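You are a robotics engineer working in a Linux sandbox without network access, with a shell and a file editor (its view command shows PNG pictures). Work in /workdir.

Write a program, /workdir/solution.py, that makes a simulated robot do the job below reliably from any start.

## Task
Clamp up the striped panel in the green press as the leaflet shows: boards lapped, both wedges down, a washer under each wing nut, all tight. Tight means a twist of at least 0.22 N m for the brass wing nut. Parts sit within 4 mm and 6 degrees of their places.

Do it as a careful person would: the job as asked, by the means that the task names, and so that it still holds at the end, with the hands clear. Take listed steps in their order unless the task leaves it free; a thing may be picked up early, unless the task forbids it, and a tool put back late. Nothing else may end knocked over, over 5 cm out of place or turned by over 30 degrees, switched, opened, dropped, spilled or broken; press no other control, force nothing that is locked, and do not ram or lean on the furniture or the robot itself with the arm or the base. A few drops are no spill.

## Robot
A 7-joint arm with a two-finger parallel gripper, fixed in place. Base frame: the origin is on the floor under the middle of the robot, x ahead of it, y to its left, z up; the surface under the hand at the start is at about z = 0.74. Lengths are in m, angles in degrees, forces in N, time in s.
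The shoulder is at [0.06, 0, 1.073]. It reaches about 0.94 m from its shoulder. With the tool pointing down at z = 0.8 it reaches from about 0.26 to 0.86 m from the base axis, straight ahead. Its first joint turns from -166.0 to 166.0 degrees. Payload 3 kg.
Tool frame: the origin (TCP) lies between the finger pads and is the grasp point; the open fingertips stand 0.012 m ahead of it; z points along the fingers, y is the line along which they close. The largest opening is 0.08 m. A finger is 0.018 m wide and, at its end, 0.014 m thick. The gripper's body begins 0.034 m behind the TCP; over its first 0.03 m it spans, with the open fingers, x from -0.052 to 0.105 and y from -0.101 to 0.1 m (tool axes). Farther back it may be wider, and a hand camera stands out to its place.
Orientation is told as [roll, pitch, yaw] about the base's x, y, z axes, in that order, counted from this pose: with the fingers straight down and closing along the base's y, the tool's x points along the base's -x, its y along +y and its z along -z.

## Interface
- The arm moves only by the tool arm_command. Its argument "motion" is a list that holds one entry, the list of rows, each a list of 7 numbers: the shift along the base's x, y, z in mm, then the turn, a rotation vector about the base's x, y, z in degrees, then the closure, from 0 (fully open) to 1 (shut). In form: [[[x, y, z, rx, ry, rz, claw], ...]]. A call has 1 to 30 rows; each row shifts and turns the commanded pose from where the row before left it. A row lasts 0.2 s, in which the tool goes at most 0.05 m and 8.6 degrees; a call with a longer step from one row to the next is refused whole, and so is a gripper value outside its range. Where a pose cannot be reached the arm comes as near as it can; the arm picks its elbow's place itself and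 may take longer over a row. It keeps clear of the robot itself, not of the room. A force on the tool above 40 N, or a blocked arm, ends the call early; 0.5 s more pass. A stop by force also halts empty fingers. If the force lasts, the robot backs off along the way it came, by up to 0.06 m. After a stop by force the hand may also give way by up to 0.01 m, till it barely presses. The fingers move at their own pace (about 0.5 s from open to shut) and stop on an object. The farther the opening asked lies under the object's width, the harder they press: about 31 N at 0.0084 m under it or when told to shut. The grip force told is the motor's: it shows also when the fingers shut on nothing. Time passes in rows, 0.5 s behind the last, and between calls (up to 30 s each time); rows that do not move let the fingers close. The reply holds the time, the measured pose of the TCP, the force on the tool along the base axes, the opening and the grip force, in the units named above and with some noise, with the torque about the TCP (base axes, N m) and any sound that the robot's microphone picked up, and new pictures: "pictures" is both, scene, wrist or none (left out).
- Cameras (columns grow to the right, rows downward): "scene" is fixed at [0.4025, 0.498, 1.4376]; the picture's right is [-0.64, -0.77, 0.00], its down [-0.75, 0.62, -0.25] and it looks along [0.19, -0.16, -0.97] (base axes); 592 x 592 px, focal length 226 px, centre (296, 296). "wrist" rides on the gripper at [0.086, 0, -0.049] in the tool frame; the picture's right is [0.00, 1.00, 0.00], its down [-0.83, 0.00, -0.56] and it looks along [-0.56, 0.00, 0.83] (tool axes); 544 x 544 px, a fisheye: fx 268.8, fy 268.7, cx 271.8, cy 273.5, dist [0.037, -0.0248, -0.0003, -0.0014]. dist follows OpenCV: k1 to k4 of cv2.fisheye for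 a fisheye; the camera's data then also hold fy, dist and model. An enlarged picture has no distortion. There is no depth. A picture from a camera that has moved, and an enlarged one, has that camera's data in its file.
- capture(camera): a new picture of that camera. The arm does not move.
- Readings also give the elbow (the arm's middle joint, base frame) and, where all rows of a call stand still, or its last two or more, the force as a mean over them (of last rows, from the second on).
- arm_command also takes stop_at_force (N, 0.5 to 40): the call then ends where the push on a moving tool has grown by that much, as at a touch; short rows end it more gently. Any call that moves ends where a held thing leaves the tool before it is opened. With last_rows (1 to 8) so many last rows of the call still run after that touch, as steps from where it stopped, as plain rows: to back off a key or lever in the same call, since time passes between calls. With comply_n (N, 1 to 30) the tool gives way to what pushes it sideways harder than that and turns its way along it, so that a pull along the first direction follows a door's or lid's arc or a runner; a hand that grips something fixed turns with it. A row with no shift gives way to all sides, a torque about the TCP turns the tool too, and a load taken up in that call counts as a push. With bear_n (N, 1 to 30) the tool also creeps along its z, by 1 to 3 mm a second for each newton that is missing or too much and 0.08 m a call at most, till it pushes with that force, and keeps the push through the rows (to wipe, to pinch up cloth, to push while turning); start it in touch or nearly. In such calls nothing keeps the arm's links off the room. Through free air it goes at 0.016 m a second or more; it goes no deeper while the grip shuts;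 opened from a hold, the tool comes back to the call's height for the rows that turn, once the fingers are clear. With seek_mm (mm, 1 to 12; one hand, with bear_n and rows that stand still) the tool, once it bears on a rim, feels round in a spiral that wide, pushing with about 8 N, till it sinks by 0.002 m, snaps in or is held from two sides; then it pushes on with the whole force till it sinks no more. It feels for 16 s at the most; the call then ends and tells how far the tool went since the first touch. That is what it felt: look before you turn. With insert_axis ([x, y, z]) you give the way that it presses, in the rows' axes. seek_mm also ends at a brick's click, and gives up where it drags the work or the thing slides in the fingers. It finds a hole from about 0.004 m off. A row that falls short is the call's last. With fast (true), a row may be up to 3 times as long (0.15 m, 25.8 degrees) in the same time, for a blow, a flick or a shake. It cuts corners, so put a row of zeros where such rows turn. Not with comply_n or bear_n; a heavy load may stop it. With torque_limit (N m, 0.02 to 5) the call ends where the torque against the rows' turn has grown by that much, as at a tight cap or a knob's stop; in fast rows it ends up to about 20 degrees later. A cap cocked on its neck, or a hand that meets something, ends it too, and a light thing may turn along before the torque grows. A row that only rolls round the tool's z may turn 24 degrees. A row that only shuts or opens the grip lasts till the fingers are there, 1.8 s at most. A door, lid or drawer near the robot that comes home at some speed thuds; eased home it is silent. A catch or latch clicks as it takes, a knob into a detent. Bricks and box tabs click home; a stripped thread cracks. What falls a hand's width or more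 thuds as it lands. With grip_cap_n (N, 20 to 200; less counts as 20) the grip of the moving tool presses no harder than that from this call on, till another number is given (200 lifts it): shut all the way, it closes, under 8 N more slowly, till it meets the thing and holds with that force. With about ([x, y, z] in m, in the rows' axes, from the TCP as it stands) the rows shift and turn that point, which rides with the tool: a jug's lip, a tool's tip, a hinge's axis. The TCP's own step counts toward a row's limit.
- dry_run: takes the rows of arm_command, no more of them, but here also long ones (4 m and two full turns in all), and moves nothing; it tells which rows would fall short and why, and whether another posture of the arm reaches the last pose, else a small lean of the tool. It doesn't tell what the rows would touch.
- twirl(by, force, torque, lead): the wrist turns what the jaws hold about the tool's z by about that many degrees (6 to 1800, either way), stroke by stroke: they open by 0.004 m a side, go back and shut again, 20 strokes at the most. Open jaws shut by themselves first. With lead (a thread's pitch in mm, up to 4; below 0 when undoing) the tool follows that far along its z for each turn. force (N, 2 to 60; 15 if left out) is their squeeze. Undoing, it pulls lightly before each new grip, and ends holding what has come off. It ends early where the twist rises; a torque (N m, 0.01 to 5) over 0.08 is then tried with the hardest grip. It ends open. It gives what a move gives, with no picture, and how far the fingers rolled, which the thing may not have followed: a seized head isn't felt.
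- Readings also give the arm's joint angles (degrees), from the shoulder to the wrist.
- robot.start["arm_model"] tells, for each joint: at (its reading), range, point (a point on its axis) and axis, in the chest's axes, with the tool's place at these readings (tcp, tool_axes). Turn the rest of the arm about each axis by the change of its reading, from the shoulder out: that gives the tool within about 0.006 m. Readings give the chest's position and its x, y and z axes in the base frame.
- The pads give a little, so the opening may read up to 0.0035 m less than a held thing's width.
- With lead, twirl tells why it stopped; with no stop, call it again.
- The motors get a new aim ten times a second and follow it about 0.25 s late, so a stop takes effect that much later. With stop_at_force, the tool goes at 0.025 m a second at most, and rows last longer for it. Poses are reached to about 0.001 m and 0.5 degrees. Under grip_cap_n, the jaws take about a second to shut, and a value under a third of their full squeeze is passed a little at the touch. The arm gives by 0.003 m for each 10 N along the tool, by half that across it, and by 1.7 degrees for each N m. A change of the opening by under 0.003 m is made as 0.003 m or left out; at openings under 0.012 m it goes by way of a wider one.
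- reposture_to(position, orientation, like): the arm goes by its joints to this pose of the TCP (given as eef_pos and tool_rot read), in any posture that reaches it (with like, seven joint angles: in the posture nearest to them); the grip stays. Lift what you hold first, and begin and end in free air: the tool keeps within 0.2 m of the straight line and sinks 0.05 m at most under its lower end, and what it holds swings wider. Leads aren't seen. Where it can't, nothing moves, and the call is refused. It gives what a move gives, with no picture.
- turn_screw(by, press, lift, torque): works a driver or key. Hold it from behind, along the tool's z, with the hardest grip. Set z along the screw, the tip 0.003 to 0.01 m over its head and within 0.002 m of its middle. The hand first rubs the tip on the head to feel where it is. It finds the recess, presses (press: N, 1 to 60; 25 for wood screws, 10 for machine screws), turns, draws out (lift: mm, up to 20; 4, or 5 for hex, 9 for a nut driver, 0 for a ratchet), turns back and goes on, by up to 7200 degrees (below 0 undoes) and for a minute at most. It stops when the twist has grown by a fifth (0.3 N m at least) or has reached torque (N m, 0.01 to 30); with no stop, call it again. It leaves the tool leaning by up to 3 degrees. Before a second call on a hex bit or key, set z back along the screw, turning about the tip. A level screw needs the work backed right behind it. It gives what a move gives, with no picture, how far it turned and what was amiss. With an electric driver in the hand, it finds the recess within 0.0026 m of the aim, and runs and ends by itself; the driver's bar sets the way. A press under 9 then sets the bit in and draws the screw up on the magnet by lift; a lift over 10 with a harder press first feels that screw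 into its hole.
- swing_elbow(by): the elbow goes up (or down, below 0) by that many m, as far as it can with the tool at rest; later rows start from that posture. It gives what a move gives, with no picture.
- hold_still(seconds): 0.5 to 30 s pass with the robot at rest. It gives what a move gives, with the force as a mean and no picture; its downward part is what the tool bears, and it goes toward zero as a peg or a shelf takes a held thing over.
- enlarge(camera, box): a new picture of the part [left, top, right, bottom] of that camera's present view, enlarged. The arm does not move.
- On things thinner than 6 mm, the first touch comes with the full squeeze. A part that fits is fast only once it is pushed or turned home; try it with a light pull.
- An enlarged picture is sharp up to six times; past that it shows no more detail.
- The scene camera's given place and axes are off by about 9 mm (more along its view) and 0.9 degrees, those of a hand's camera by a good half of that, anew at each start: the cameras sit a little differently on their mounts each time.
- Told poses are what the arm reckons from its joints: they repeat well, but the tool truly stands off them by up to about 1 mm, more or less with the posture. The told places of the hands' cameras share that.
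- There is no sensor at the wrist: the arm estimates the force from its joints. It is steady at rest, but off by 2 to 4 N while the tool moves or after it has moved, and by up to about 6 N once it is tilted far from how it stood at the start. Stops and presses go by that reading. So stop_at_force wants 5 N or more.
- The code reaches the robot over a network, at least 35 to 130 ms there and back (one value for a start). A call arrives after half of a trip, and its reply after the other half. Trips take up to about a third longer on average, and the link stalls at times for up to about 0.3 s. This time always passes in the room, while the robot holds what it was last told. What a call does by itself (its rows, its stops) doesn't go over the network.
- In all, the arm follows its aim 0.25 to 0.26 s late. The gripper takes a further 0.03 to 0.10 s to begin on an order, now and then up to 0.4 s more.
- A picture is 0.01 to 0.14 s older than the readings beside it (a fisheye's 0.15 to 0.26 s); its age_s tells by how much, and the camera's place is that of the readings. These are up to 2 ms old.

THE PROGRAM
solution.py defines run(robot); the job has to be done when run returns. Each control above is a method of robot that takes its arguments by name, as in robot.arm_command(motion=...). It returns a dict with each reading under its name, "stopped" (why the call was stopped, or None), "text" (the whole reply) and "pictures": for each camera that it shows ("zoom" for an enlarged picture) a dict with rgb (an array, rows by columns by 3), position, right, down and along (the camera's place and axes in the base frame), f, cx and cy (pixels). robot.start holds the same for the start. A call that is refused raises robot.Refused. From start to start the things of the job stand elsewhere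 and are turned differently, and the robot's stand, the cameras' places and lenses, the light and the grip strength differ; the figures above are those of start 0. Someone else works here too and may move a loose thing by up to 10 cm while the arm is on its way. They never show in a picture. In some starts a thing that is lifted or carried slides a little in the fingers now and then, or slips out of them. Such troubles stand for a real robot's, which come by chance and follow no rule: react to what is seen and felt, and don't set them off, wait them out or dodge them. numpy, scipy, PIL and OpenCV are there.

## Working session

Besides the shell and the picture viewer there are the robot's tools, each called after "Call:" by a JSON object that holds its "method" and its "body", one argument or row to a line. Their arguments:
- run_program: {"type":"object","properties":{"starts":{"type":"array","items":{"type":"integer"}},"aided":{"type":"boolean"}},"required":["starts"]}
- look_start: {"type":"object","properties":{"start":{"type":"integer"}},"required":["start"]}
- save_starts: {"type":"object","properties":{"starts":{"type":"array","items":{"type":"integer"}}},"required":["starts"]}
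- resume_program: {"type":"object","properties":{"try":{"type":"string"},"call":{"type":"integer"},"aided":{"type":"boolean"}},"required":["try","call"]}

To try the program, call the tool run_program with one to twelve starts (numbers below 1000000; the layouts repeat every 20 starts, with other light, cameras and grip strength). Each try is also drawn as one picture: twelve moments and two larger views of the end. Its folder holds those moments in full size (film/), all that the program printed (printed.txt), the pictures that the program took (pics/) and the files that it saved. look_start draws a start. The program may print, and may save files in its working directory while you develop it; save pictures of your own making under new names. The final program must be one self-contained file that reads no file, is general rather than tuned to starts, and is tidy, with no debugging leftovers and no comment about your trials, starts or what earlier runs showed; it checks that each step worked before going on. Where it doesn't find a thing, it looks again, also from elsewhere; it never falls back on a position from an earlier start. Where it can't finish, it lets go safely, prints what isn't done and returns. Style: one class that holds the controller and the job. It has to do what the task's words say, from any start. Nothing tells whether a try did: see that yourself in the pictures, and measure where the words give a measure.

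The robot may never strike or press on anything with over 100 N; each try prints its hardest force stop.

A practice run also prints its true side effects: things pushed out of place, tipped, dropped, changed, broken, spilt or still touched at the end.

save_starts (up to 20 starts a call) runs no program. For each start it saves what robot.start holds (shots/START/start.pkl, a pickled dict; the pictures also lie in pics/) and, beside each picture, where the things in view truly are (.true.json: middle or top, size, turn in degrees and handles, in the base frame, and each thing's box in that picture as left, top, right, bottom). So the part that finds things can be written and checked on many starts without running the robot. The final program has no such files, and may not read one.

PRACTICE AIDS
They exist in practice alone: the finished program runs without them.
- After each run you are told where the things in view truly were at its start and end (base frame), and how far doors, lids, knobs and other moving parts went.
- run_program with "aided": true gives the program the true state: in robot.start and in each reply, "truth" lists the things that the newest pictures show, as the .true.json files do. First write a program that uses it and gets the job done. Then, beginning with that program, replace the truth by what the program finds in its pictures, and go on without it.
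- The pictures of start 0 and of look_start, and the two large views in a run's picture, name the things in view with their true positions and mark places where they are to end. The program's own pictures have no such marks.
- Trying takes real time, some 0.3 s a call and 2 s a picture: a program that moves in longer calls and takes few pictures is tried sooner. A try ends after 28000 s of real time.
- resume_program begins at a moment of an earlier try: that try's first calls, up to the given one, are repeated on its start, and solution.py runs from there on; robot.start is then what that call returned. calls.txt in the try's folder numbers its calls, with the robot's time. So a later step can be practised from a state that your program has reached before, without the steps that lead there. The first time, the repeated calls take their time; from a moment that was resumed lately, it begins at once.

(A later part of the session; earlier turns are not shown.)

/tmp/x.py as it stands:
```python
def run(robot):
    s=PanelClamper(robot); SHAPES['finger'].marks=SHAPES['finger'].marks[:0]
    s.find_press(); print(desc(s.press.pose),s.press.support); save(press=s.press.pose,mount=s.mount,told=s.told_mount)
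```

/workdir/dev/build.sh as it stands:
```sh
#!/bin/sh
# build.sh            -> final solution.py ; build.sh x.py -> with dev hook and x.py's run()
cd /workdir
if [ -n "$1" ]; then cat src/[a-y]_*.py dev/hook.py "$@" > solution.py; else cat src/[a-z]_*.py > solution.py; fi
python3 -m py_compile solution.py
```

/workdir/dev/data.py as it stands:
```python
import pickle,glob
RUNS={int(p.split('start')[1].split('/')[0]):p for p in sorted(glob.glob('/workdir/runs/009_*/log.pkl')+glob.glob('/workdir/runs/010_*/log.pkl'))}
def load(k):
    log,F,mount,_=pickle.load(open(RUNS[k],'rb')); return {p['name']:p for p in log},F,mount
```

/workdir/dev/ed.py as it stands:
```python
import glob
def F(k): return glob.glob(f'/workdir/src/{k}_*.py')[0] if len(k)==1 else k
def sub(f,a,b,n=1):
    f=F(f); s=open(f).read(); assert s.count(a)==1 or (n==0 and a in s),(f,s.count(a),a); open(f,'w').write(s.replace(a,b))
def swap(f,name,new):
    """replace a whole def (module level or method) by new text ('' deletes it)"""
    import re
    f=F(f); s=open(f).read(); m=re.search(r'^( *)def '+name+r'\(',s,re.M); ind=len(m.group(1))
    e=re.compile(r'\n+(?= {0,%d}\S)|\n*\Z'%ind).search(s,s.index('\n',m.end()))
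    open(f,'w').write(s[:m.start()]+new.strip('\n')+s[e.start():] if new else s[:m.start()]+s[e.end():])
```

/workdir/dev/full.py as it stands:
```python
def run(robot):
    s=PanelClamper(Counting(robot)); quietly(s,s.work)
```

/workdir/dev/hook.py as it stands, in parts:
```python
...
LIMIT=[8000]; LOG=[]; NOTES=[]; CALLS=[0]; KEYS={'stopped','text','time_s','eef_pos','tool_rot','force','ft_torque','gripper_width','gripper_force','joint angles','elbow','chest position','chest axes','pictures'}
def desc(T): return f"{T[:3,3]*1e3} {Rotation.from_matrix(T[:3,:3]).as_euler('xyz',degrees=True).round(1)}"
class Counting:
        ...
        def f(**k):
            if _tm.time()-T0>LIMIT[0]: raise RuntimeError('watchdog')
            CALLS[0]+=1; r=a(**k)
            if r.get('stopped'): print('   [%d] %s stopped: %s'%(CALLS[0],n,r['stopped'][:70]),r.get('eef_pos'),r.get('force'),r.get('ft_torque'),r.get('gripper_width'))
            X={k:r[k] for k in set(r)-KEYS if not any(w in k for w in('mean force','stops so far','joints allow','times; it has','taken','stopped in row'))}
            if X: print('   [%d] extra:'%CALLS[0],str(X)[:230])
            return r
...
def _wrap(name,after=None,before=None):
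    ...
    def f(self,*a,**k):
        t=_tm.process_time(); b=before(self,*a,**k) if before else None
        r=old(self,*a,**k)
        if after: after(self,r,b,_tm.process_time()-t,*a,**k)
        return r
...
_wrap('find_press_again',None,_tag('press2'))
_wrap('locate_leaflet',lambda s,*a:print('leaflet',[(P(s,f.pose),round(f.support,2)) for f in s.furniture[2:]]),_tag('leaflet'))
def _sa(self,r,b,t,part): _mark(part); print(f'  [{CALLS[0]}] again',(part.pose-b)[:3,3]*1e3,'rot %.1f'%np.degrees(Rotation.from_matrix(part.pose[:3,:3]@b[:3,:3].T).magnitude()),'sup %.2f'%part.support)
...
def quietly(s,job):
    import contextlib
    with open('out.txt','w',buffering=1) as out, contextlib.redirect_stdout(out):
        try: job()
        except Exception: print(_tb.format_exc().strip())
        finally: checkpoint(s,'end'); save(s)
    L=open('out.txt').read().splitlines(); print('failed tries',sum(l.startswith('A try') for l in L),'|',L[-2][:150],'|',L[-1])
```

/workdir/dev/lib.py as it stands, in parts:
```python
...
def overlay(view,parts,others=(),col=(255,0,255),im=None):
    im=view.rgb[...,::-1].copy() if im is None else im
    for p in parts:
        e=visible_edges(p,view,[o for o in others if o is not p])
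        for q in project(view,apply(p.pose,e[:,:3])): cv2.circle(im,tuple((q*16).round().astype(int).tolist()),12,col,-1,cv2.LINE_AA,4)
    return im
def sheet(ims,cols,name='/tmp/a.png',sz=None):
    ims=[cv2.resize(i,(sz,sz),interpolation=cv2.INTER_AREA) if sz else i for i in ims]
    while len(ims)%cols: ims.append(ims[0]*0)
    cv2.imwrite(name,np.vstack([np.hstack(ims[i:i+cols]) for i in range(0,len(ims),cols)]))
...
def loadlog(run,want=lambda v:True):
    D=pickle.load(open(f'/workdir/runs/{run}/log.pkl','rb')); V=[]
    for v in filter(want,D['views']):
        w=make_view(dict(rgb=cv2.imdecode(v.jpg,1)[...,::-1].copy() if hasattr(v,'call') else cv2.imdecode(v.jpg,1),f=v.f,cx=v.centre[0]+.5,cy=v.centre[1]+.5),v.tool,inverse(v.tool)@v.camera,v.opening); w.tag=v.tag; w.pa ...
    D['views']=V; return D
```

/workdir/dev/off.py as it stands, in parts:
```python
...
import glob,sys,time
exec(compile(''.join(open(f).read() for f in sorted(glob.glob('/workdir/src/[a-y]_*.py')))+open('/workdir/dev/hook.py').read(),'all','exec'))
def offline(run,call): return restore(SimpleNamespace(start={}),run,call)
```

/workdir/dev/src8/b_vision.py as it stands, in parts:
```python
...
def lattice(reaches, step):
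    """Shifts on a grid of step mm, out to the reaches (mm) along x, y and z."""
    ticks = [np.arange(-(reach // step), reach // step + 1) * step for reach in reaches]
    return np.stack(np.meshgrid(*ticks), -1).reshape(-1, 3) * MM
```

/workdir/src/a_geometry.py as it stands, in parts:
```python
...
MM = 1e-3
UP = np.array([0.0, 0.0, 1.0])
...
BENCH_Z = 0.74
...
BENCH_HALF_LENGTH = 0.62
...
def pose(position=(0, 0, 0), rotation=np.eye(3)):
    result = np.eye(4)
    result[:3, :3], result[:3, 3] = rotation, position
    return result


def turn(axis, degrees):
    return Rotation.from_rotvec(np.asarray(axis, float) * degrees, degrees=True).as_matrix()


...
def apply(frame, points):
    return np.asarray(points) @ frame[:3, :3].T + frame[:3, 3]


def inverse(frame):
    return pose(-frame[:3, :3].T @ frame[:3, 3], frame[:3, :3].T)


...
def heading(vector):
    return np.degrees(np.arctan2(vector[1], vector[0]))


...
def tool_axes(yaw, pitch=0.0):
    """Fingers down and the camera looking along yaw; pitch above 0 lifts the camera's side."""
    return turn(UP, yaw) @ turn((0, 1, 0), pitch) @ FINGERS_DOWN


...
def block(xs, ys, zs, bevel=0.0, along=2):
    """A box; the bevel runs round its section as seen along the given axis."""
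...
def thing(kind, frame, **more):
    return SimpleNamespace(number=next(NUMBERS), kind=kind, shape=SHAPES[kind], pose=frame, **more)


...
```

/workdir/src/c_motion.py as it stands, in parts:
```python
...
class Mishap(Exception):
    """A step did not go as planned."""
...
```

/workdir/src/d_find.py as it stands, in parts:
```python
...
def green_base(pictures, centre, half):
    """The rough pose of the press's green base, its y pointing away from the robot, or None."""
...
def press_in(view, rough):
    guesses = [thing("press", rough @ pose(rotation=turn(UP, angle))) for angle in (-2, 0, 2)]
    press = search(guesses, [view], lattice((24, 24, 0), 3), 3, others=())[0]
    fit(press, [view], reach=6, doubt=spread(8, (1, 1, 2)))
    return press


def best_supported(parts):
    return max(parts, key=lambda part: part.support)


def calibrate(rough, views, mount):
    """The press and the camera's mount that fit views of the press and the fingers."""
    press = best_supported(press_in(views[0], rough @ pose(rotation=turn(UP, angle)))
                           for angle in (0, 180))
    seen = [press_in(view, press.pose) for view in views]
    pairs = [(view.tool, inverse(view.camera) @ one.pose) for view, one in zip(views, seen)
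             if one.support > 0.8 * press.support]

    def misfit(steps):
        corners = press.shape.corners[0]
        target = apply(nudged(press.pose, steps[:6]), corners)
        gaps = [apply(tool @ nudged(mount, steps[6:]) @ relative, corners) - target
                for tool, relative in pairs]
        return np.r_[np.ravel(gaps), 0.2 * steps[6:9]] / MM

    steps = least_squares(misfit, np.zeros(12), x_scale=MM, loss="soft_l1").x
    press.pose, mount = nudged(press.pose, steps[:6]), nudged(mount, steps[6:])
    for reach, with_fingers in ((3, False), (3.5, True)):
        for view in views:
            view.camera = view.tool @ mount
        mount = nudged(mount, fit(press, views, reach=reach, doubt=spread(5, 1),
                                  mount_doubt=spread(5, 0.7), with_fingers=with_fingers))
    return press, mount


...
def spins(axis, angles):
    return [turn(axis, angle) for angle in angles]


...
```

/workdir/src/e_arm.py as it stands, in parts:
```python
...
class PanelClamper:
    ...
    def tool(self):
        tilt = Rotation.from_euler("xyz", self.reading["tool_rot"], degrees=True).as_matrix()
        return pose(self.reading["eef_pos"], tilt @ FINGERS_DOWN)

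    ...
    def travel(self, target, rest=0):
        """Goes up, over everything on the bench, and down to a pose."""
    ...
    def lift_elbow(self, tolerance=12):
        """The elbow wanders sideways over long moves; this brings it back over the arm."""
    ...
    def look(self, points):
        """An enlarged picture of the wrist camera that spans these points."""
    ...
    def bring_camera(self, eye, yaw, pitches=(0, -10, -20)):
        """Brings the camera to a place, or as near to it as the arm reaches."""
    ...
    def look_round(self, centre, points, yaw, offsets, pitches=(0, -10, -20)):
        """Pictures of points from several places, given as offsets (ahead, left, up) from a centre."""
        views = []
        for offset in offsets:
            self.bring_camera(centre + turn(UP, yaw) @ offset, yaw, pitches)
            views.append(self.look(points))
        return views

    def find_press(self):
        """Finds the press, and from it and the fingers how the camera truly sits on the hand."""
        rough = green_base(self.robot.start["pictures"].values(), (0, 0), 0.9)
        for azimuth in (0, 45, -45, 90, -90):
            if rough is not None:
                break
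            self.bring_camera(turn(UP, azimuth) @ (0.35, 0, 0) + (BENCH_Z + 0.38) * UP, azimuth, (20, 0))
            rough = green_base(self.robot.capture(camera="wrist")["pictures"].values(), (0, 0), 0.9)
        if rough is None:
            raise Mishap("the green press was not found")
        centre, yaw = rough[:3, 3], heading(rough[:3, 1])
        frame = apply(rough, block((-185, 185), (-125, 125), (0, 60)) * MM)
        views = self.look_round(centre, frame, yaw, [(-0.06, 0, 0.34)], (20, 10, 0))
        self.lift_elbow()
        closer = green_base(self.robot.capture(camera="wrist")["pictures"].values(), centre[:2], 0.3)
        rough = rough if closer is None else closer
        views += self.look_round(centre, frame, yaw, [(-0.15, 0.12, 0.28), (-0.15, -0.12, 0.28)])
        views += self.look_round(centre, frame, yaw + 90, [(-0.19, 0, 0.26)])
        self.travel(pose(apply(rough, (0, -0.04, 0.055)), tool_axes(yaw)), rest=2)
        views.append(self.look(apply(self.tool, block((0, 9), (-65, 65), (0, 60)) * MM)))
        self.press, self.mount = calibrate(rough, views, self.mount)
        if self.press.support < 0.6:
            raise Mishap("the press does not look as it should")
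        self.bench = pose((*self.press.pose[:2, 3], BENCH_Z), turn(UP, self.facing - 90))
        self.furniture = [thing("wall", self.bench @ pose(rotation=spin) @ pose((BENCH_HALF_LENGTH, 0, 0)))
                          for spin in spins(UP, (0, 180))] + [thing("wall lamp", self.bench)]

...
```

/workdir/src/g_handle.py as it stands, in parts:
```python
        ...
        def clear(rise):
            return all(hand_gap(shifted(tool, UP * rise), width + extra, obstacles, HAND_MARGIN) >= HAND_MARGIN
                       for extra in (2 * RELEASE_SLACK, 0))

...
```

Call:
{"method": "run_program", "body": {
  "starts": [81,83,84,85,86,88,92,94,95,96,97,99]
}}

```text
start 81: the program ran to its end; ended at 19 s after 13 calls; force stops 0; side effects: none; picture: runs/035_start81/film.png
truly, at the start (base frame, m): walnut edge board middle [0.494, 0.459, 0.755], turned -85.0 degrees; pale lapped board middle [0.479, 0.651, 0.755], turned -85.0 degrees; walnut lapped board middle [0.272, 0.636, 0.755], turned 3.0 degrees; pale lapped board middle [0.489, 0.523, 0.755], turned -85.0 degrees; walnut lapped board middle [0.484, 0.587, 0.755], turned -85.0 degrees; pale edge board middle [0.351, 0.614, 0.755], turned 4.0 degrees; beech wedge middle [0.382, 0.427, 0.774], turned -24.0 degrees; beech wedge middle [0.3, 0.362, 0.752], turned -104.0 degrees; oak caul middle [0.461, 0.021, 0.756], turned 6.0 degrees; thick washer middle [0.479, -0.196, 0.758], turned -86.0 degrees; oak caul middle [0.539, -0.025, 0.756], turned 3.0 degrees; thick washer middle [0.518, -0.193, 0.758], turned -86.0 degrees; oak caul middle [0.451, -0.088, 0.756], turned 4.0 degrees; thick washer middle [0.558, -0.191, 0.758], turned -86.0 degrees; oak caul middle [0.455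, -0.136, 0.756], turned 4.0 degrees; thick washer middle [0.597, -0.188, 0.758], turned -86.0 degrees
truly, at the end (base frame, m): walnut edge board middle [0.494, 0.459, 0.755], turned -85.0 degrees; pale lapped board middle [0.479, 0.651, 0.755], turned -85.0 degrees; walnut lapped board middle [0.272, 0.636, 0.755], turned 3.0 degrees; pale lapped board middle [0.489, 0.523, 0.755], turned -85.0 degrees; walnut lapped board middle [0.484, 0.587, 0.755], turned -85.0 degrees; pale edge board middle [0.351, 0.614, 0.755], turned 4.0 degrees; beech wedge middle [0.382, 0.427, 0.774], turned -24.0 degrees; beech wedge middle [0.3, 0.362, 0.752], turned -104.0 degrees; oak caul middle [0.461, 0.021, 0.756], turned 6.0 degrees; thick washer middle [0.479, -0.196, 0.758], turned -86.0 degrees; oak caul middle [0.539, -0.025, 0.756], turned 3.0 degrees; thick washer middle [0.518, -0.193, 0.758], turned -86.0 degrees; oak caul middle [0.451, -0.088, 0.756], turned 4.0 degrees; thick washer middle [0.558, -0.191, 0.758], turned -86.0 degrees; oak caul middle [0.455, -0.136, 0.756], turned 4.0 degrees; thick washer middle [0.597, -0.188, 0.758], turned -86.0 degrees
failed tries 0 | AttributeError: 'types.SimpleNamespace' object has no attribute 'support' | == call 13 t=19 cpu=2 real=41 end

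start 83: the program ran to its end; ended at 20 s after 13 calls; force stops 0; side effects: none; picture: runs/035_start83/film.png
truly, at the start (base frame, m): walnut edge board middle [0.525, 0.332, 0.755], turned -87.0 degrees; pale lapped board middle [0.506, 0.557, 0.754], turned 97.0 degrees; walnut lapped board middle [0.286, 0.435, 0.755], turned 15.0 degrees; pale lapped board middle [0.521, 0.396, 0.755], turned -87.0 degrees; walnut lapped board middle [0.518, 0.46, 0.755], turned -87.0 degrees; pale edge board middle [0.39, 0.456, 0.755], turned 3.0 degrees; beech wedge middle [0.397, 0.328, 0.774], turned -87.0 degrees; beech wedge middle [0.358, 0.316, 0.774], turned 115.0 degrees; oak caul middle [0.5, -0.11, 0.756], turned 4.0 degrees; thick washer middle [0.534, -0.314, 0.758], turned -86.0 degrees; oak caul middle [0.503, -0.158, 0.756], turned 4.0 degrees; thick washer middle [0.574, -0.311, 0.758], turned -86.0 degrees; oak caul middle [0.507, -0.206, 0.756], turned 4.0 degrees; thick washer middle [0.613, -0.308, 0.758], turned -86.0 degrees; oak caul middle [0.51, -0.254, 0.756], turned 4.0 degrees; thick washer middle [0.652, -0.306, 0.758], turned -86.0 degrees
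truly, at the end (base frame, m): walnut edge board middle [0.525, 0.332, 0.755], turned -87.0 degrees; pale lapped board middle [0.506, 0.557, 0.754], turned 97.0 degrees; walnut lapped board middle [0.286, 0.435, 0.755], turned 15.0 degrees; pale lapped board middle [0.521, 0.396, 0.755], turned -87.0 degrees; walnut lapped board middle [0.518, 0.46, 0.755], turned -87.0 degrees; pale edge board middle [0.39, 0.456, 0.755], turned 3.0 degrees; beech wedge middle [0.397, 0.328, 0.774], turned -87.0 degrees; beech wedge middle [0.358, 0.316, 0.774], turned 115.0 degrees; oak caul middle [0.5, -0.11, 0.756], turned 4.0 degrees; thick washer middle [0.534, -0.314, 0.758], turned -86.0 degrees; oak caul middle [0.503, -0.158, 0.756], turned 4.0 degrees; thick washer middle [0.574, -0.311, 0.758], turned -86.0 degrees; oak caul middle [0.507, -0.206, 0.756], turned 4.0 degrees; thick washer middle [0.613, -0.308, 0.758], turned -86.0 degrees; oak caul middle [0.51, -0.254, 0.756], turned 4.0 degrees; thick washer middle [0.652, -0.306, 0.758], turned -86.0 degrees
failed tries 0 | AttributeError: 'types.SimpleNamespace' object has no attribute 'support' | == call 13 t=20 cpu=2 real=36 end

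start 84: the program ran to its end; ended at 20 s after 13 calls; force stops 0; side effects: none; picture: runs/035_start84/film.png
truly, at the start (base frame, m): walnut edge board middle [0.482, 0.423, 0.755], turned -83.0 degrees; pale lapped board middle [0.519, 0.643, 0.755], turned -66.0 degrees; walnut lapped board middle [0.238, 0.578, 0.755], turned 155.0 degrees; pale lapped board middle [0.474, 0.487, 0.755], turned -83.0 degrees; walnut lapped board middle [0.466, 0.55, 0.755], turned -83.0 degrees; pale edge board middle [0.338, 0.538, 0.755], turned 7.0 degrees; beech wedge middle [0.391, 0.628, 0.774], turned -60.0 degrees; beech wedge middle [0.246, 0.377, 0.774], turned -2.0 degrees; oak caul middle [0.398, -0.024, 0.756], turned 6.0 degrees; thick washer middle [0.439, -0.226, 0.758], turned -84.0 degrees; oak caul middle [0.403, -0.071, 0.756], turned 6.0 degrees; thick washer middle [0.479, -0.222, 0.758], turned -84.0 degrees; oak caul middle [0.408, -0.119, 0.756], turned 6.0 degrees; thick washer middle [0.518, -0.218, 0.758], turned -84.0 degrees; oak caul middle [0.413, -0.167, 0.756], turned 6.0 degrees; thick washer middle [0.557, -0.214, 0.758], turned -84.0 degrees
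truly, at the end (base frame, m): walnut edge board middle [0.482, 0.423, 0.755], turned -83.0 degrees; pale lapped board middle [0.519, 0.643, 0.755], turned -66.0 degrees; walnut lapped board middle [0.238, 0.578, 0.755], turned 155.0 degrees; pale lapped board middle [0.474, 0.487, 0.755], turned -83.0 degrees; walnut lapped board middle [0.466, 0.55, 0.755], turned -83.0 degrees; pale edge board middle [0.338, 0.538, 0.755], turned 7.0 degrees; beech wedge middle [0.391, 0.628, 0.774], turned -60.0 degrees; beech wedge middle [0.246, 0.377, 0.774], turned -2.0 degrees; oak caul middle [0.398, -0.024, 0.756], turned 6.0 degrees; thick washer middle [0.439, -0.226, 0.758], turned -84.0 degrees; oak caul middle [0.403, -0.071, 0.756], turned 6.0 degrees; thick washer middle [0.479, -0.222, 0.758], turned -84.0 degrees; oak caul middle [0.408, -0.119, 0.756], turned 6.0 degrees; thick washer middle [0.518, -0.218, 0.758], turned -84.0 degrees; oak caul middle [0.413, -0.167, 0.756], turned 6.0 degrees; thick washer middle [0.557, -0.214, 0.758], turned -84.0 degrees
failed tries 0 | AttributeError: 'types.SimpleNamespace' object has no attribute 'support' | == call 13 t=20 cpu=2 real=41 end

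start 85: the program ran to its end; ended at 21 s after 13 calls; force stops 0; side effects: none; picture: runs/035_start85/film.png
truly, at the start (base frame, m): walnut edge board middle [0.56, 0.465, 0.755], turned -87.0 degrees; pale lapped board middle [0.55, 0.657, 0.755], turned -87.0 degrees; walnut lapped board middle [0.301, 0.561, 0.75], turned 3.0 degrees; pale lapped board middle [0.557, 0.529, 0.755], turned -87.0 degrees; walnut lapped board middle [0.553, 0.593, 0.755], turned -87.0 degrees; pale edge board middle [0.419, 0.564, 0.755], turned -9.0 degrees; beech wedge middle [0.446, 0.433, 0.774], turned -27.0 degrees; beech wedge middle [0.347, 0.436, 0.774], turned -154.0 degrees; oak caul middle [0.456, -0.003, 0.756], turned 1.0 degrees; thick washer middle [0.478, -0.208, 0.758], turned -89.0 degrees; oak caul middle [0.456, -0.051, 0.756], turned 1.0 degrees; thick washer middle [0.517, -0.208, 0.758], turned -89.0 degrees; oak caul middle [0.457, -0.099, 0.756], turned 1.0 degrees; thick washer middle [0.557, -0.208, 0.758], turned -89.0 degrees; oak caul middle [0.457, -0.147, 0.756], turned 1.0 degrees; thick washer middle [0.596, -0.207, 0.758], turned -89.0 degrees
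truly, at the end (base frame, m): walnut edge board middle [0.56, 0.465, 0.755], turned -87.0 degrees; pale lapped board middle [0.55, 0.657, 0.755], turned -87.0 degrees; walnut lapped board middle [0.301, 0.561, 0.75], turned 3.0 degrees; pale lapped board middle [0.557, 0.529, 0.755], turned -87.0 degrees; walnut lapped board middle [0.553, 0.593, 0.755], turned -87.0 degrees; pale edge board middle [0.419, 0.564, 0.755], turned -9.0 degrees; beech wedge middle [0.446, 0.433, 0.774], turned -27.0 degrees; beech wedge middle [0.347, 0.436, 0.774], turned -154.0 degrees; oak caul middle [0.456, -0.003, 0.756], turned 1.0 degrees; thick washer middle [0.478, -0.208, 0.758], turned -89.0 degrees; oak caul middle [0.456, -0.051, 0.756], turned 1.0 degrees; thick washer middle [0.517, -0.208, 0.758], turned -89.0 degrees; oak caul middle [0.457, -0.099, 0.756], turned 1.0 degrees; thick washer middle [0.557, -0.208, 0.758], turned -89.0 degrees; oak caul middle [0.457, -0.147, 0.756], turned 1.0 degrees; thick washer middle [0.596, -0.207, 0.758], turned -89.0 degrees
failed tries 0 | AttributeError: 'types.SimpleNamespace' object has no attribute 'support' | == call 13 t=21 cpu=2 real=46 end

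start 86: the program ran to its end; ended at 20 s after 13 calls; force stops 0; side effects: none; picture: runs/035_start86/film.png
truly, at the start (base frame, m): walnut edge board middle [0.58, 0.294, 0.755], turned -97.0 degrees; pale lapped board middle [0.604, 0.485, 0.755], turned -97.0 degrees; walnut lapped board middle [0.4, 0.45, 0.755], turned -7.0 degrees; pale lapped board middle [0.588, 0.358, 0.755], turned -97.0 degrees; walnut lapped board middle [0.596, 0.421, 0.755], turned -97.0 degrees; pale edge board middle [0.456, 0.466, 0.755], turned 171.0 degrees; beech wedge middle [0.444, 0.257, 0.763], turned -95.0 degrees; beech wedge middle [0.401, 0.292, 0.774], turned -28.0 degrees; oak caul middle [0.452, -0.144, 0.756], turned -11.0 degrees; thick washer middle [0.433, -0.35, 0.758], turned -101.0 degrees; oak caul middle [0.443, -0.191, 0.756], turned -11.0 degrees; thick washer middle [0.472, -0.357, 0.758], turned -101.0 degrees; oak caul middle [0.434, -0.238, 0.756], turned -11.0 degrees; thick washer middle [0.511, -0.365, 0.758], turned -101.0 degrees; oak caul middle [0.425, -0.285, 0.756], turned -11.0 degrees; thick washer middle [0.549, -0.372, 0.758], turned -101.0 degrees
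truly, at the end (base frame, m): walnut edge board middle [0.58, 0.294, 0.755], turned -97.0 degrees; pale lapped board middle [0.604, 0.485, 0.755], turned -97.0 degrees; walnut lapped board middle [0.4, 0.45, 0.755], turned -7.0 degrees; pale lapped board middle [0.588, 0.358, 0.755], turned -97.0 degrees; walnut lapped board middle [0.596, 0.421, 0.755], turned -97.0 degrees; pale edge board middle [0.456, 0.466, 0.755], turned 171.0 degrees; beech wedge middle [0.444, 0.257, 0.763], turned -95.0 degrees; beech wedge middle [0.401, 0.292, 0.774], turned -28.0 degrees; oak caul middle [0.452, -0.144, 0.756], turned -11.0 degrees; thick washer middle [0.433, -0.35, 0.758], turned -101.0 degrees; oak caul middle [0.443, -0.191, 0.756], turned -11.0 degrees; thick washer middle [0.472, -0.357, 0.758], turned -101.0 degrees; oak caul middle [0.434, -0.238, 0.756], turned -11.0 degrees; thick washer middle [0.511, -0.365, 0.758], turned -101.0 degrees; oak caul middle [0.425, -0.285, 0.756], turned -11.0 degrees; thick washer middle [0.549, -0.372, 0.758], turned -101.0 degrees
failed tries 0 | AttributeError: 'types.SimpleNamespace' object has no attribute 'support' | == call 13 t=20 cpu=2 real=47 end

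start 88: the program ran to its end; ended at 21 s after 13 calls; force stops 0; side effects: none; picture: runs/035_start88/film.png
truly, at the start (base frame, m): walnut edge board middle [0.093, 0.694, 0.755], turned -37.0 degrees; pale lapped board middle [-0.06, 0.81, 0.755], turned -37.0 degrees; walnut lapped board middle [-0.195, 0.668, 0.755], turned -133.0 degrees; pale lapped board middle [0.042, 0.733, 0.755], turned -37.0 degrees; walnut lapped board middle [-0.009, 0.771, 0.755], turned -37.0 degrees; pale edge board middle [-0.09, 0.671, 0.755], turned 53.0 degrees; beech wedge middle [0.013, 0.594, 0.774], turned -37.0 degrees; beech wedge middle [-0.048, 0.516, 0.774], turned 155.0 degrees; oak caul middle [0.36, 0.41, 0.748], turned -131.0 degrees; thick washer middle [0.554, 0.255, 0.758], turned -38.0 degrees; oak caul middle [0.417, 0.337, 0.756], turned 52.0 degrees; thick washer middle [0.578, 0.286, 0.758], turned -38.0 degrees; oak caul middle [0.455, 0.307, 0.756], turned 52.0 degrees; thick washer middle [0.602, 0.318, 0.758], turned -38.0 degrees; oak caul middle [0.492, 0.278, 0.756], turned 52.0 degrees; thick washer middle [0.626, 0.349, 0.758], turned -38.0 degrees
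truly, at the end (base frame, m): walnut edge board middle [0.093, 0.694, 0.755], turned -37.0 degrees; pale lapped board middle [-0.06, 0.81, 0.755], turned -37.0 degrees; walnut lapped board middle [-0.195, 0.668, 0.755], turned -133.0 degrees; pale lapped board middle [0.042, 0.733, 0.755], turned -37.0 degrees; walnut lapped board middle [-0.009, 0.771, 0.755], turned -37.0 degrees; pale edge board middle [-0.09, 0.671, 0.755], turned 53.0 degrees; beech wedge middle [0.013, 0.594, 0.774], turned -37.0 degrees; beech wedge middle [-0.048, 0.516, 0.774], turned 155.0 degrees; oak caul middle [0.36, 0.41, 0.748], turned -131.0 degrees; thick washer middle [0.554, 0.255, 0.758], turned -38.0 degrees; oak caul middle [0.417, 0.337, 0.756], turned 52.0 degrees; thick washer middle [0.578, 0.286, 0.758], turned -38.0 degrees; oak caul middle [0.455, 0.307, 0.756], turned 52.0 degrees; thick washer middle [0.602, 0.318, 0.758], turned -38.0 degrees; oak caul middle [0.492, 0.278, 0.756], turned 52.0 degrees; thick washer middle [0.626, 0.349, 0.758], turned -38.0 degrees
failed tries 0 | AttributeError: 'types.SimpleNamespace' object has no attribute 'support' | == call 13 t=21 cpu=2 real=44 end

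start 92: the program ran to its end; ended at 20 s after 13 calls; force stops 0; side effects: none; picture: runs/035_start92/film.png
truly, at the start (base frame, m): walnut edge board middle [0.415, 0.607, 0.755], turned -57.0 degrees; pale lapped board middle [0.352, 0.796, 0.755], turned -65.0 degrees; walnut lapped board middle [0.157, 0.597, 0.755], turned -179.0 degrees; pale lapped board middle [0.38, 0.661, 0.755], turned -57.0 degrees; walnut lapped board middle [0.345, 0.715, 0.755], turned -57.0 degrees; pale edge board middle [0.235, 0.648, 0.755], turned 33.0 degrees; beech wedge middle [0.305, 0.541, 0.774], turned -57.0 degrees; beech wedge middle [0.253, 0.417, 0.751], turned -145.0 degrees; oak caul middle [0.594, 0.194, 0.756], turned 33.0 degrees; thick washer middle [0.723, 0.033, 0.758], turned -57.0 degrees; oak caul middle [0.62, 0.154, 0.756], turned 33.0 degrees; thick washer middle [0.756, 0.054, 0.758], turned -57.0 degrees; oak caul middle [0.646, 0.114, 0.756], turned 33.0 degrees; thick washer middle [0.789, 0.076, 0.758], turned -57.0 degrees; oak caul middle [0.673, 0.074, 0.756], turned 33.0 degrees; thick washer middle [0.822, 0.097, 0.758], turned -57.0 degrees
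truly, at the end (base frame, m): walnut edge board middle [0.415, 0.607, 0.755], turned -57.0 degrees; pale lapped board middle [0.352, 0.796, 0.755], turned -65.0 degrees; walnut lapped board middle [0.157, 0.597, 0.755], turned -179.0 degrees; pale lapped board middle [0.38, 0.661, 0.755], turned -57.0 degrees; walnut lapped board middle [0.345, 0.715, 0.755], turned -57.0 degrees; pale edge board middle [0.235, 0.648, 0.755], turned 33.0 degrees; beech wedge middle [0.305, 0.541, 0.774], turned -57.0 degrees; beech wedge middle [0.253, 0.417, 0.751], turned -145.0 degrees; oak caul middle [0.594, 0.194, 0.756], turned 33.0 degrees; thick washer middle [0.723, 0.033, 0.758], turned -57.0 degrees; oak caul middle [0.62, 0.154, 0.756], turned 33.0 degrees; thick washer middle [0.756, 0.054, 0.758], turned -57.0 degrees; oak caul middle [0.646, 0.114, 0.756], turned 33.0 degrees; thick washer middle [0.789, 0.076, 0.758], turned -57.0 degrees; oak caul middle [0.673, 0.074, 0.756], turned 33.0 degrees; thick washer middle [0.822, 0.097, 0.758], turned -57.0 degrees
failed tries 0 | AttributeError: 'types.SimpleNamespace' object has no attribute 'support' | == call 13 t=20 cpu=2 real=44 end

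start 94: the program ran to its end; ended at 19 s after 13 calls; force stops 0; side effects: none; picture: runs/035_start94/film.png
truly, at the start (base frame, m): walnut edge board middle [0.499, 0.424, 0.755], turned -82.0 degrees; pale lapped board middle [0.473, 0.614, 0.755], turned -82.0 degrees; walnut lapped board middle [0.285, 0.529, 0.755], turned 8.0 degrees; pale lapped board middle [0.49, 0.487, 0.755], turned -82.0 degrees; walnut lapped board middle [0.482, 0.551, 0.755], turned -82.0 degrees; pale edge board middle [0.354, 0.538, 0.755], turned 8.0 degrees; beech wedge middle [0.329, 0.406, 0.774], turned 130.0 degrees; beech wedge middle [0.279, 0.415, 0.774], turned -168.0 degrees; oak caul middle [0.486, 0.0, 0.756], turned 8.0 degrees; thick washer middle [0.536, -0.201, 0.758], turned -82.0 degrees; oak caul middle [0.493, -0.047, 0.756], turned 8.0 degrees; thick washer middle [0.575, -0.195, 0.758], turned -82.0 degrees; oak caul middle [0.5, -0.095, 0.756], turned 8.0 degrees; thick washer middle [0.614, -0.189, 0.758], turned -82.0 degrees; oak caul middle [0.507, -0.142, 0.756], turned 8.0 degrees; thick washer middle [0.653, -0.184, 0.758], turned -82.0 degrees
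truly, at the end (base frame, m): walnut edge board middle [0.499, 0.424, 0.755], turned -82.0 degrees; pale lapped board middle [0.473, 0.614, 0.755], turned -82.0 degrees; walnut lapped board middle [0.285, 0.529, 0.755], turned 8.0 degrees; pale lapped board middle [0.49, 0.487, 0.755], turned -82.0 degrees; walnut lapped board middle [0.482, 0.551, 0.755], turned -82.0 degrees; pale edge board middle [0.354, 0.538, 0.755], turned 8.0 degrees; beech wedge middle [0.329, 0.406, 0.774], turned 130.0 degrees; beech wedge middle [0.279, 0.415, 0.774], turned -168.0 degrees; oak caul middle [0.486, 0.0, 0.756], turned 8.0 degrees; thick washer middle [0.536, -0.201, 0.758], turned -82.0 degrees; oak caul middle [0.493, -0.047, 0.756], turned 8.0 degrees; thick washer middle [0.575, -0.195, 0.758], turned -82.0 degrees; oak caul middle [0.5, -0.095, 0.756], turned 8.0 degrees; thick washer middle [0.614, -0.189, 0.758], turned -82.0 degrees; oak caul middle [0.507, -0.142, 0.756], turned 8.0 degrees; thick washer middle [0.653, -0.184, 0.758], turned -82.0 degrees
failed tries 0 | AttributeError: 'types.SimpleNamespace' object has no attribute 'support' | == call 13 t=19 cpu=2 real=47 end

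start 95: the program ran to its end; ended at 20 s after 13 calls; force stops 0; side effects: none; picture: runs/035_start95/film.png
truly, at the start (base frame, m): walnut edge board middle [0.175, 0.647, 0.755], turned -52.0 degrees; pale lapped board middle [0.057, 0.798, 0.755], turned -52.0 degrees; walnut lapped board middle [-0.111, 0.67, 0.755], turned -146.0 degrees; pale lapped board middle [0.136, 0.697, 0.755], turned -52.0 degrees; walnut lapped board middle [0.096, 0.748, 0.755], turned -52.0 degrees; pale edge board middle [-0.007, 0.672, 0.755], turned 38.0 degrees; beech wedge middle [-0.003, 0.523, 0.774], turned 80.0 degrees; beech wedge middle [0.076, 0.492, 0.752], turned -53.0 degrees; oak caul middle [0.412, 0.273, 0.756], turned 37.0 degrees; thick washer middle [0.553, 0.121, 0.758], turned -53.0 degrees; oak caul middle [0.441, 0.235, 0.756], turned 37.0 degrees; thick washer middle [0.584, 0.145, 0.758], turned -53.0 degrees; oak caul middle [0.47, 0.196, 0.756], turned 37.0 degrees; thick washer middle [0.616, 0.168, 0.758], turned -53.0 degrees; oak caul middle [0.499, 0.158, 0.756], turned 37.0 degrees; thick washer middle [0.647, 0.192, 0.758], turned -53.0 degrees
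truly, at the end (base frame, m): walnut edge board middle [0.175, 0.647, 0.755], turned -52.0 degrees; pale lapped board middle [0.057, 0.798, 0.755], turned -52.0 degrees; walnut lapped board middle [-0.111, 0.67, 0.755], turned -146.0 degrees; pale lapped board middle [0.136, 0.697, 0.755], turned -52.0 degrees; walnut lapped board middle [0.096, 0.748, 0.755], turned -52.0 degrees; pale edge board middle [-0.007, 0.672, 0.755], turned 38.0 degrees; beech wedge middle [-0.003, 0.523, 0.774], turned 80.0 degrees; beech wedge middle [0.076, 0.492, 0.752], turned -53.0 degrees; oak caul middle [0.412, 0.273, 0.756], turned 37.0 degrees; thick washer middle [0.553, 0.121, 0.758], turned -53.0 degrees; oak caul middle [0.441, 0.235, 0.756], turned 37.0 degrees; thick washer middle [0.584, 0.145, 0.758], turned -53.0 degrees; oak caul middle [0.47, 0.196, 0.756], turned 37.0 degrees; thick washer middle [0.616, 0.168, 0.758], turned -53.0 degrees; oak caul middle [0.499, 0.158, 0.756], turned 37.0 degrees; thick washer middle [0.647, 0.192, 0.758], turned -53.0 degrees
failed tries 0 | AttributeError: 'types.SimpleNamespace' object has no attribute 'support' | == call 13 t=20 cpu=2 real=41 end

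start 96: the program ran to its end; ended at 19 s after 14 calls; force stops 0; side effects: none; picture: runs/035_start96/film.png
truly, at the start (base frame, m): walnut edge board middle [0.446, 0.492, 0.755], turned -96.0 degrees; pale lapped board middle [0.507, 0.726, 0.755], turned -87.0 degrees; walnut lapped board middle [0.235, 0.596, 0.755], turned 10.0 degrees; pale lapped board middle [0.441, 0.562, 0.755], turned -80.0 degrees; walnut lapped board middle [0.431, 0.625, 0.755], turned -80.0 degrees; pale edge board middle [0.304, 0.607, 0.755], turned 10.0 degrees; beech wedge middle [0.176, 0.462, 0.751], turned -83.0 degrees; beech wedge middle [0.28, 0.48, 0.774], turned -180.0 degrees; oak caul middle [0.443, 0.058, 0.756], turned 6.0 degrees; thick washer middle [0.485, -0.144, 0.758], turned -84.0 degrees; oak caul middle [0.448, 0.011, 0.756], turned 6.0 degrees; thick washer middle [0.524, -0.14, 0.758], turned -84.0 degrees; oak caul middle [0.453, -0.037, 0.756], turned 6.0 degrees; thick washer middle [0.563, -0.136, 0.758], turned -84.0 degrees; oak caul middle [0.447, -0.089, 0.756], turned -178.0 degrees; thick washer middle [0.603, -0.131, 0.758], turned -84.0 degrees
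truly, at the end (base frame, m): walnut edge board middle [0.446, 0.492, 0.755], turned -96.0 degrees; pale lapped board middle [0.507, 0.726, 0.755], turned -87.0 degrees; walnut lapped board middle [0.235, 0.596, 0.755], turned 10.0 degrees; pale lapped board middle [0.441, 0.562, 0.755], turned -80.0 degrees; walnut lapped board middle [0.431, 0.625, 0.755], turned -80.0 degrees; pale edge board middle [0.304, 0.607, 0.755], turned 10.0 degrees; beech wedge middle [0.176, 0.462, 0.751], turned -83.0 degrees; beech wedge middle [0.28, 0.48, 0.774], turned -180.0 degrees; oak caul middle [0.443, 0.058, 0.756], turned 6.0 degrees; thick washer middle [0.485, -0.144, 0.758], turned -84.0 degrees; oak caul middle [0.448, 0.011, 0.756], turned 6.0 degrees; thick washer middle [0.524, -0.14, 0.758], turned -84.0 degrees; oak caul middle [0.453, -0.037, 0.756], turned 6.0 degrees; thick washer middle [0.563, -0.136, 0.758], turned -84.0 degrees; oak caul middle [0.447, -0.089, 0.756], turned -178.0 degrees; thick washer middle [0.603, -0.131, 0.758], turned -84.0 degrees
failed tries 0 | Stopped because the press does not look as it should. Not done: finding the press and the parts, the lower cauls, the boards, the wedges, the upper ca | == call 14 t=19 cpu=2 real=38 end

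start 97: the program ran to its end; ended at 20 s after 13 calls; force stops 0; side effects: none; picture: runs/035_start97/film.png
truly, at the start (base frame, m): walnut edge board middle [0.59, -0.039, 0.755], turned -138.0 degrees; pale lapped board middle [0.849, 0.019, 0.755], turned -162.0 degrees; walnut lapped board middle [0.581, 0.158, 0.755], turned -44.0 degrees; pale lapped board middle [0.675, -0.029, 0.755], turned -134.0 degrees; walnut lapped board middle [0.72, 0.016, 0.755], turned -134.0 degrees; pale edge board middle [0.631, 0.109, 0.755], turned -44.0 degrees; beech wedge middle [0.521, 0.061, 0.774], turned -94.0 degrees; beech wedge middle [0.41, 0.057, 0.752], turned 26.0 degrees; oak caul middle [0.254, -0.316, 0.756], turned -43.0 degrees; thick washer middle [0.127, -0.48, 0.758], turned -133.0 degrees; oak caul middle [0.221, -0.351, 0.756], turned -43.0 degrees; thick washer middle [0.156, -0.507, 0.758], turned -133.0 degrees; oak caul middle [0.188, -0.386, 0.756], turned -43.0 degrees; thick washer middle [0.185, -0.534, 0.758], turned -133.0 degrees; oak caul middle [0.155, -0.421, 0.756], turned -43.0 degrees; thick washer middle [0.214, -0.561, 0.758], turned -133.0 degrees
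truly, at the end (base frame, m): walnut edge board middle [0.59, -0.039, 0.755], turned -138.0 degrees; pale lapped board middle [0.849, 0.019, 0.755], turned -162.0 degrees; walnut lapped board middle [0.581, 0.158, 0.755], turned -44.0 degrees; pale lapped board middle [0.675, -0.029, 0.755], turned -134.0 degrees; walnut lapped board middle [0.72, 0.016, 0.755], turned -134.0 degrees; pale edge board middle [0.631, 0.109, 0.755], turned -44.0 degrees; beech wedge middle [0.521, 0.061, 0.774], turned -94.0 degrees; beech wedge middle [0.41, 0.057, 0.752], turned 26.0 degrees; oak caul middle [0.254, -0.316, 0.756], turned -43.0 degrees; thick washer middle [0.127, -0.48, 0.758], turned -133.0 degrees; oak caul middle [0.221, -0.351, 0.756], turned -43.0 degrees; thick washer middle [0.156, -0.507, 0.758], turned -133.0 degrees; oak caul middle [0.188, -0.386, 0.756], turned -43.0 degrees; thick washer middle [0.185, -0.534, 0.758], turned -133.0 degrees; oak caul middle [0.155, -0.421, 0.756], turned -43.0 degrees; thick washer middle [0.214, -0.561, 0.758], turned -133.0 degrees
failed tries 0 | AttributeError: 'types.SimpleNamespace' object has no attribute 'support' | == call 13 t=20 cpu=2 real=40 end

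start 99: the program ran to its end; ended at 20 s after 13 calls; force stops 0; side effects: none; picture: runs/035_start99/film.png
truly, at the start (base frame, m): walnut edge board middle [0.458, 0.429, 0.755], turned -77.0 degrees; pale lapped board middle [0.415, 0.616, 0.755], turned -77.0 degrees; walnut lapped board middle [0.235, 0.513, 0.755], turned 13.0 degrees; pale lapped board middle [0.492, 0.509, 0.755], turned -74.0 degrees; walnut lapped board middle [0.429, 0.554, 0.755], turned -77.0 degrees; pale edge board middle [0.304, 0.529, 0.755], turned 13.0 degrees; beech wedge middle [0.334, 0.341, 0.755], turned 34.0 degrees; beech wedge middle [0.411, 0.361, 0.766], turned 27.0 degrees; oak caul middle [0.441, -0.04, 0.756], turned 5.0 degrees; thick washer middle [0.479, -0.244, 0.758], turned -85.0 degrees; oak caul middle [0.445, -0.088, 0.756], turned 5.0 degrees; thick washer middle [0.518, -0.24, 0.758], turned -85.0 degrees; oak caul middle [0.449, -0.136, 0.756], turned 5.0 degrees; thick washer middle [0.557, -0.237, 0.758], turned -85.0 degrees; oak caul middle [0.453, -0.184, 0.756], turned 5.0 degrees; thick washer middle [0.597, -0.234, 0.758], turned -85.0 degrees
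truly, at the end (base frame, m): walnut edge board middle [0.458, 0.429, 0.755], turned -77.0 degrees; pale lapped board middle [0.415, 0.616, 0.755], turned -77.0 degrees; walnut lapped board middle [0.235, 0.513, 0.755], turned 13.0 degrees; pale lapped board middle [0.492, 0.509, 0.755], turned -74.0 degrees; walnut lapped board middle [0.429, 0.554, 0.755], turned -77.0 degrees; pale edge board middle [0.304, 0.529, 0.755], turned 13.0 degrees; beech wedge middle [0.334, 0.341, 0.755], turned 34.0 degrees; beech wedge middle [0.411, 0.361, 0.766], turned 27.0 degrees; oak caul middle [0.441, -0.04, 0.756], turned 5.0 degrees; thick washer middle [0.479, -0.244, 0.758], turned -85.0 degrees; oak caul middle [0.445, -0.088, 0.756], turned 5.0 degrees; thick washer middle [0.518, -0.24, 0.758], turned -85.0 degrees; oak caul middle [0.449, -0.136, 0.756], turned 5.0 degrees; thick washer middle [0.557, -0.237, 0.758], turned -85.0 degrees; oak caul middle [0.453, -0.184, 0.756], turned 5.0 degrees; thick washer middle [0.597, -0.234, 0.758], turned -85.0 degrees
failed tries 0 | AttributeError: 'types.SimpleNamespace' object has no attribute 'support' | == call 13 t=20 cpu=2 real=40 end
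```

```bash
cd /workdir; python3 - <<'E'
exec(open('/workdir/dev/ed.py').read())
sub('/workdir/dev/hook.py',"""        if after: after(self,r,b,_tm.process_time()-t,*a,**k)""","""        try: after and after(self,r,b,_tm.process_time()-t,*a,**k)
        except Exception as e: print('hook',name,repr(e))""")
sub('/workdir/dev/hook.py',"s.furniture[2:]","s.furniture[3:]")
E
cut -c1-200 runs/035_start96/out.txt; grep -h "^press" runs/03[045]*/out.txt | awk '{printf "%s ",$NF}'; cat > /tmp/t6.py <<'E'
exec(open('/workdir/dev/lib.py').read())
D=loadlog('035_start96'); p=thing('press',D['press']); print(desc(p.pose),desc(inverse(D['views'][0].camera)@D['views'][0].tool@D['mount']))
sheet([overlay(v,[p]) for v in D['views']],5,sz=360)
E
python3 /tmp/t6.py
```

```text
Stopped because the press does not look as it should. Not done: finding the press and the parts, the lower cauls, the boards, the wedges, the upper cauls, the washers, the wing nuts.
== call 14 t=19 cpu=2 real=38 end
0.86 0.86 0.85 0.83 0.81 0.78 0.85 0.81 0.84 0.85 0.85 0.82 0.74 0.86 0.84 0.85 0.81 0.81 0.85 0.77 0.83 0.88 0.85 0.87 0.87 0.85 [416.84 268.26 715.02] rpy [  0.85   2.06 -80.47] [ -3.71 -32.57  37.25] rpy [-2.81  0.26  0.07]
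```

View /tmp/a.png

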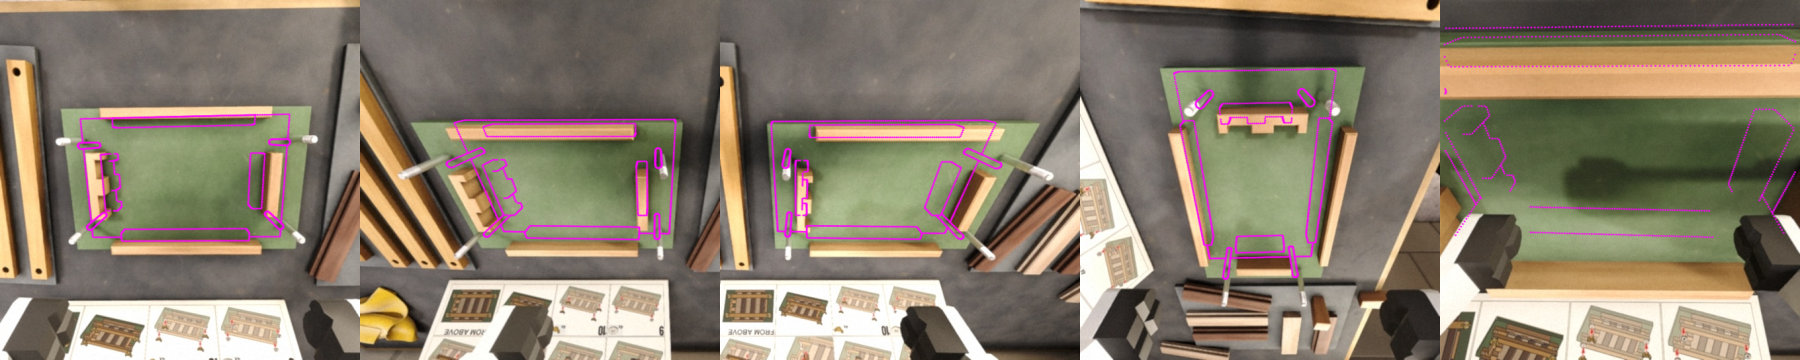

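```bash
cd /workdir && cat > dev/cal.py <<'E'
exec(open('/workdir/dev/lib.py').read())
import os
_pi=press_in; S=[]
def press_in(v,r): p=_pi(v,r); S.append((p.pose.copy(),p.support)); return p
for r in sorted(sum((glob.glob(f'/workdir/runs/{g}') for g in sys.argv[1:]),[])):
    r=os.path.basename(r); D=loadlog(r,lambda v:v.tag=='press'); V=D['views'][:5]; S.clear()
    told=inverse(V[0].tool)@V[0].camera; t=V[4].tool; yaw=heading(-t[:3,0]); rough=pose(t[:3,3],turn(UP,yaw-90))@pose((0,.04,-.055))
    p,m=calibrate(rough,V,told); d=inverse(told)@m
    print(r[-2:],'%.2f z%.1f'%(p.support,p.pose[2,3]*1e3),(d[:3,3]*1e3).round(0),'|',' '.join('%.0f(%.2f)'%(np.linalg.norm((q-p.pose)[:3,3])*1e3,s) for q,s in S))
E
python3 dev/cal.py '035*8?' > /tmp/m1 & python3 dev/cal.py '035*9?'; wait; cat /tmp/m1
```

```text
92 0.84 z759.1 [ 4.  1. 12.] | 12(0.84) 12(0.69) 12(0.84) 11(0.84) 13(0.89) 12(0.82) 12(0.78)
94 0.82 z759.3 [-3.  1.  1.] | 7(0.83) 7(0.70) 7(0.83) 7(0.82) 7(0.86) 7(0.79) 14(0.73)
95 0.82 z759.4 [ 3.  2. -4.] | 6(0.83) 6(0.70) 6(0.83) 6(0.80) 7(0.83) 6(0.79) 5(0.81)
96 0.25 z715.4 [ -8. -36.  36.] | 43(0.23) 40(0.25) 38(0.37) 42(0.37) 38(0.31) 38(0.25) 35(0.36)
97 0.82 z758.8 [-0.  2. -5.] | 5(0.86) 5(0.73) 5(0.86) 5(0.83) 5(0.85) 5(0.77) 5(0.82)
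99 0.80 z759.3 [-8. -1. 11.] | 16(0.82) 16(0.68) 16(0.82) 14(0.83) 16(0.81) 15(0.80) 14(0.74)
81 0.82 z758.9 [ 0. -0. -2.] | 5(0.84) 5(0.72) 5(0.84) 6(0.83) 5(0.85) 5(0.78) 3(0.80)
83 0.73 z759.3 [  7.  -8. -10.] | 16(0.78) 16(0.65) 16(0.78) 15(0.77) 17(0.75) 16(0.72) 16(0.64)
84 0.77 z759.4 [-5.  0. -4.] | 8(0.83) 8(0.71) 8(0.84) 9(0.78) 8(0.79) 8(0.75) 8(0.65)
85 0.80 z759.6 [-1. -2. -9.] | 10(0.83) 10(0.70) 10(0.83) 10(0.83) 11(0.80) 10(0.77) 10(0.76)
86 0.72 z759.7 [-2. -6. -6.] | 7(0.79) 7(0.67) 7(0.79) 9(0.66) 8(0.74) 8(0.68) 9(0.74)
88 0.78 z758.9 [-4. -1.  7.] | 8(0.81) 8(0.68) 8(0.81) 8(0.76) 9(0.78) 8(0.78) 9(0.75)
```

```bash
cd /workdir && cat > /tmp/e.py <<'E'
exec(open('/workdir/dev/ed.py').read())
sub('d','lattice((24, 24, 0), 3), 3, others=())[0]','lattice((27, 27, 24), 3), 3, others=())[0]')
sub('d','''    press = best_supported(press_in(views[0], rough @ pose(rotation=turn(UP, angle)))
                           for angle in (0, 180))''','''    press = best_supported(press_in(view, rough @ pose(rotation=spin))
                           for view, spin in product(views[:2], spins(UP, (0, 180))))''')
swap('e','find_press','''
    def spot_press(self):
        """The rough pose of the press, from the first pictures or from a look round."""
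        rough = green_base(self.robot.start["pictures"].values(), (0, 0), 0.9)
        for azimuth in (0, 45, -45, 90, -90):
            if rough is None:
                self.bring_camera(turn(UP, azimuth) @ (0.35, 0, 0) + (BENCH_Z + 0.38) * UP, azimuth, (20, 0))
                rough = green_base(self.robot.capture(camera="wrist")["pictures"].values(), (0, 0), 0.9)
        if rough is None:
            raise Mishap("the green press was not found")
        return rough

    def find_press(self):
        """Finds the press, and from it and the fingers how the camera truly sits on the hand."""
        rough = self.spot_press()
        for height in (0.28, 0.32, 0.25):
            centre, yaw = rough[:3, 3], heading(rough[:3, 1])
            frame = apply(rough, block((-185, 185), (-125, 125), (0, 60)) * MM)
            views = self.look_round(centre, frame, yaw, [(-0.06, 0, height + 0.06)], (20, 10, 0))
            self.lift_elbow()
            closer = green_base(self.robot.capture(camera="wrist")["pictures"].values(), centre[:2], 0.3)
            rough = rough if closer is None else closer
            views += self.look_round(centre, frame, yaw, [(-0.15, 0.12, height), (-0.15, -0.12, height)])
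            views += self.look_round(centre, frame, yaw + 90, [(-0.19, 0, height - 0.02)])
            self.travel(pose(apply(rough, (0, -0.04, 0.055)), tool_axes(yaw)), rest=2)
            views.append(self.look(apply(self.tool, block((0, 9), (-65, 65), (0, 60)) * MM)))
            press, mount = calibrate(rough, views, self.mount)
            if press.support > 0.55:
                break
        else:
            raise Mishap("the press does not look as it should")
        self.press, self.mount = press, mount
        self.bench = pose((*press.pose[:2, 3], BENCH_Z), turn(UP, self.facing - 90))
        self.furniture = [thing("wall", self.bench @ pose(rotation=spin) @ pose((BENCH_HALF_LENGTH, 0, 0)))
                          for spin in spins(UP, (0, 180))] + [thing("wall lamp", self.bench)]
''')
E
python3 /tmp/e.py; sh dev/build.sh dev/full.py; time python3 dev/cal.py '035*9[26]' '035*8[36]'
```

```text
83 0.73 z759.3 [  7.  -8. -10.] | 16(0.78) 16(0.65) 15(0.77) 16(0.65) 16(0.78) 15(0.77) 17(0.75) 16(0.72) 16(0.64)
86 0.72 z759.7 [-2. -6. -6.] | 7(0.79) 7(0.67) 9(0.66) 9(0.55) 7(0.79) 9(0.66) 8(0.74) 8(0.68) 9(0.73)
92 0.84 z759.1 [ 4.  1. 12.] | 12(0.84) 12(0.69) 11(0.84) 11(0.70) 12(0.84) 11(0.84) 13(0.89) 12(0.82) 12(0.78)
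96 0.76 z759.9 [-2. -1. 16.] | 17(0.79) 17(0.68) 15(0.79) 15(0.67) 17(0.79) 15(0.79) 17(0.76) 16(0.74) 15(0.70)
real	0m9.452s
user	0m17.458s
sys	0m0.398s
```

```bash
cd /workdir && cat > dev/smoke.py <<'E'
def run(robot):
    s=PanelClamper(Counting(robot)); LIMIT[0]=520; quietly(s,s.work)
E
sh dev/build.sh dev/smoke.py
```

```text
(no output)
```

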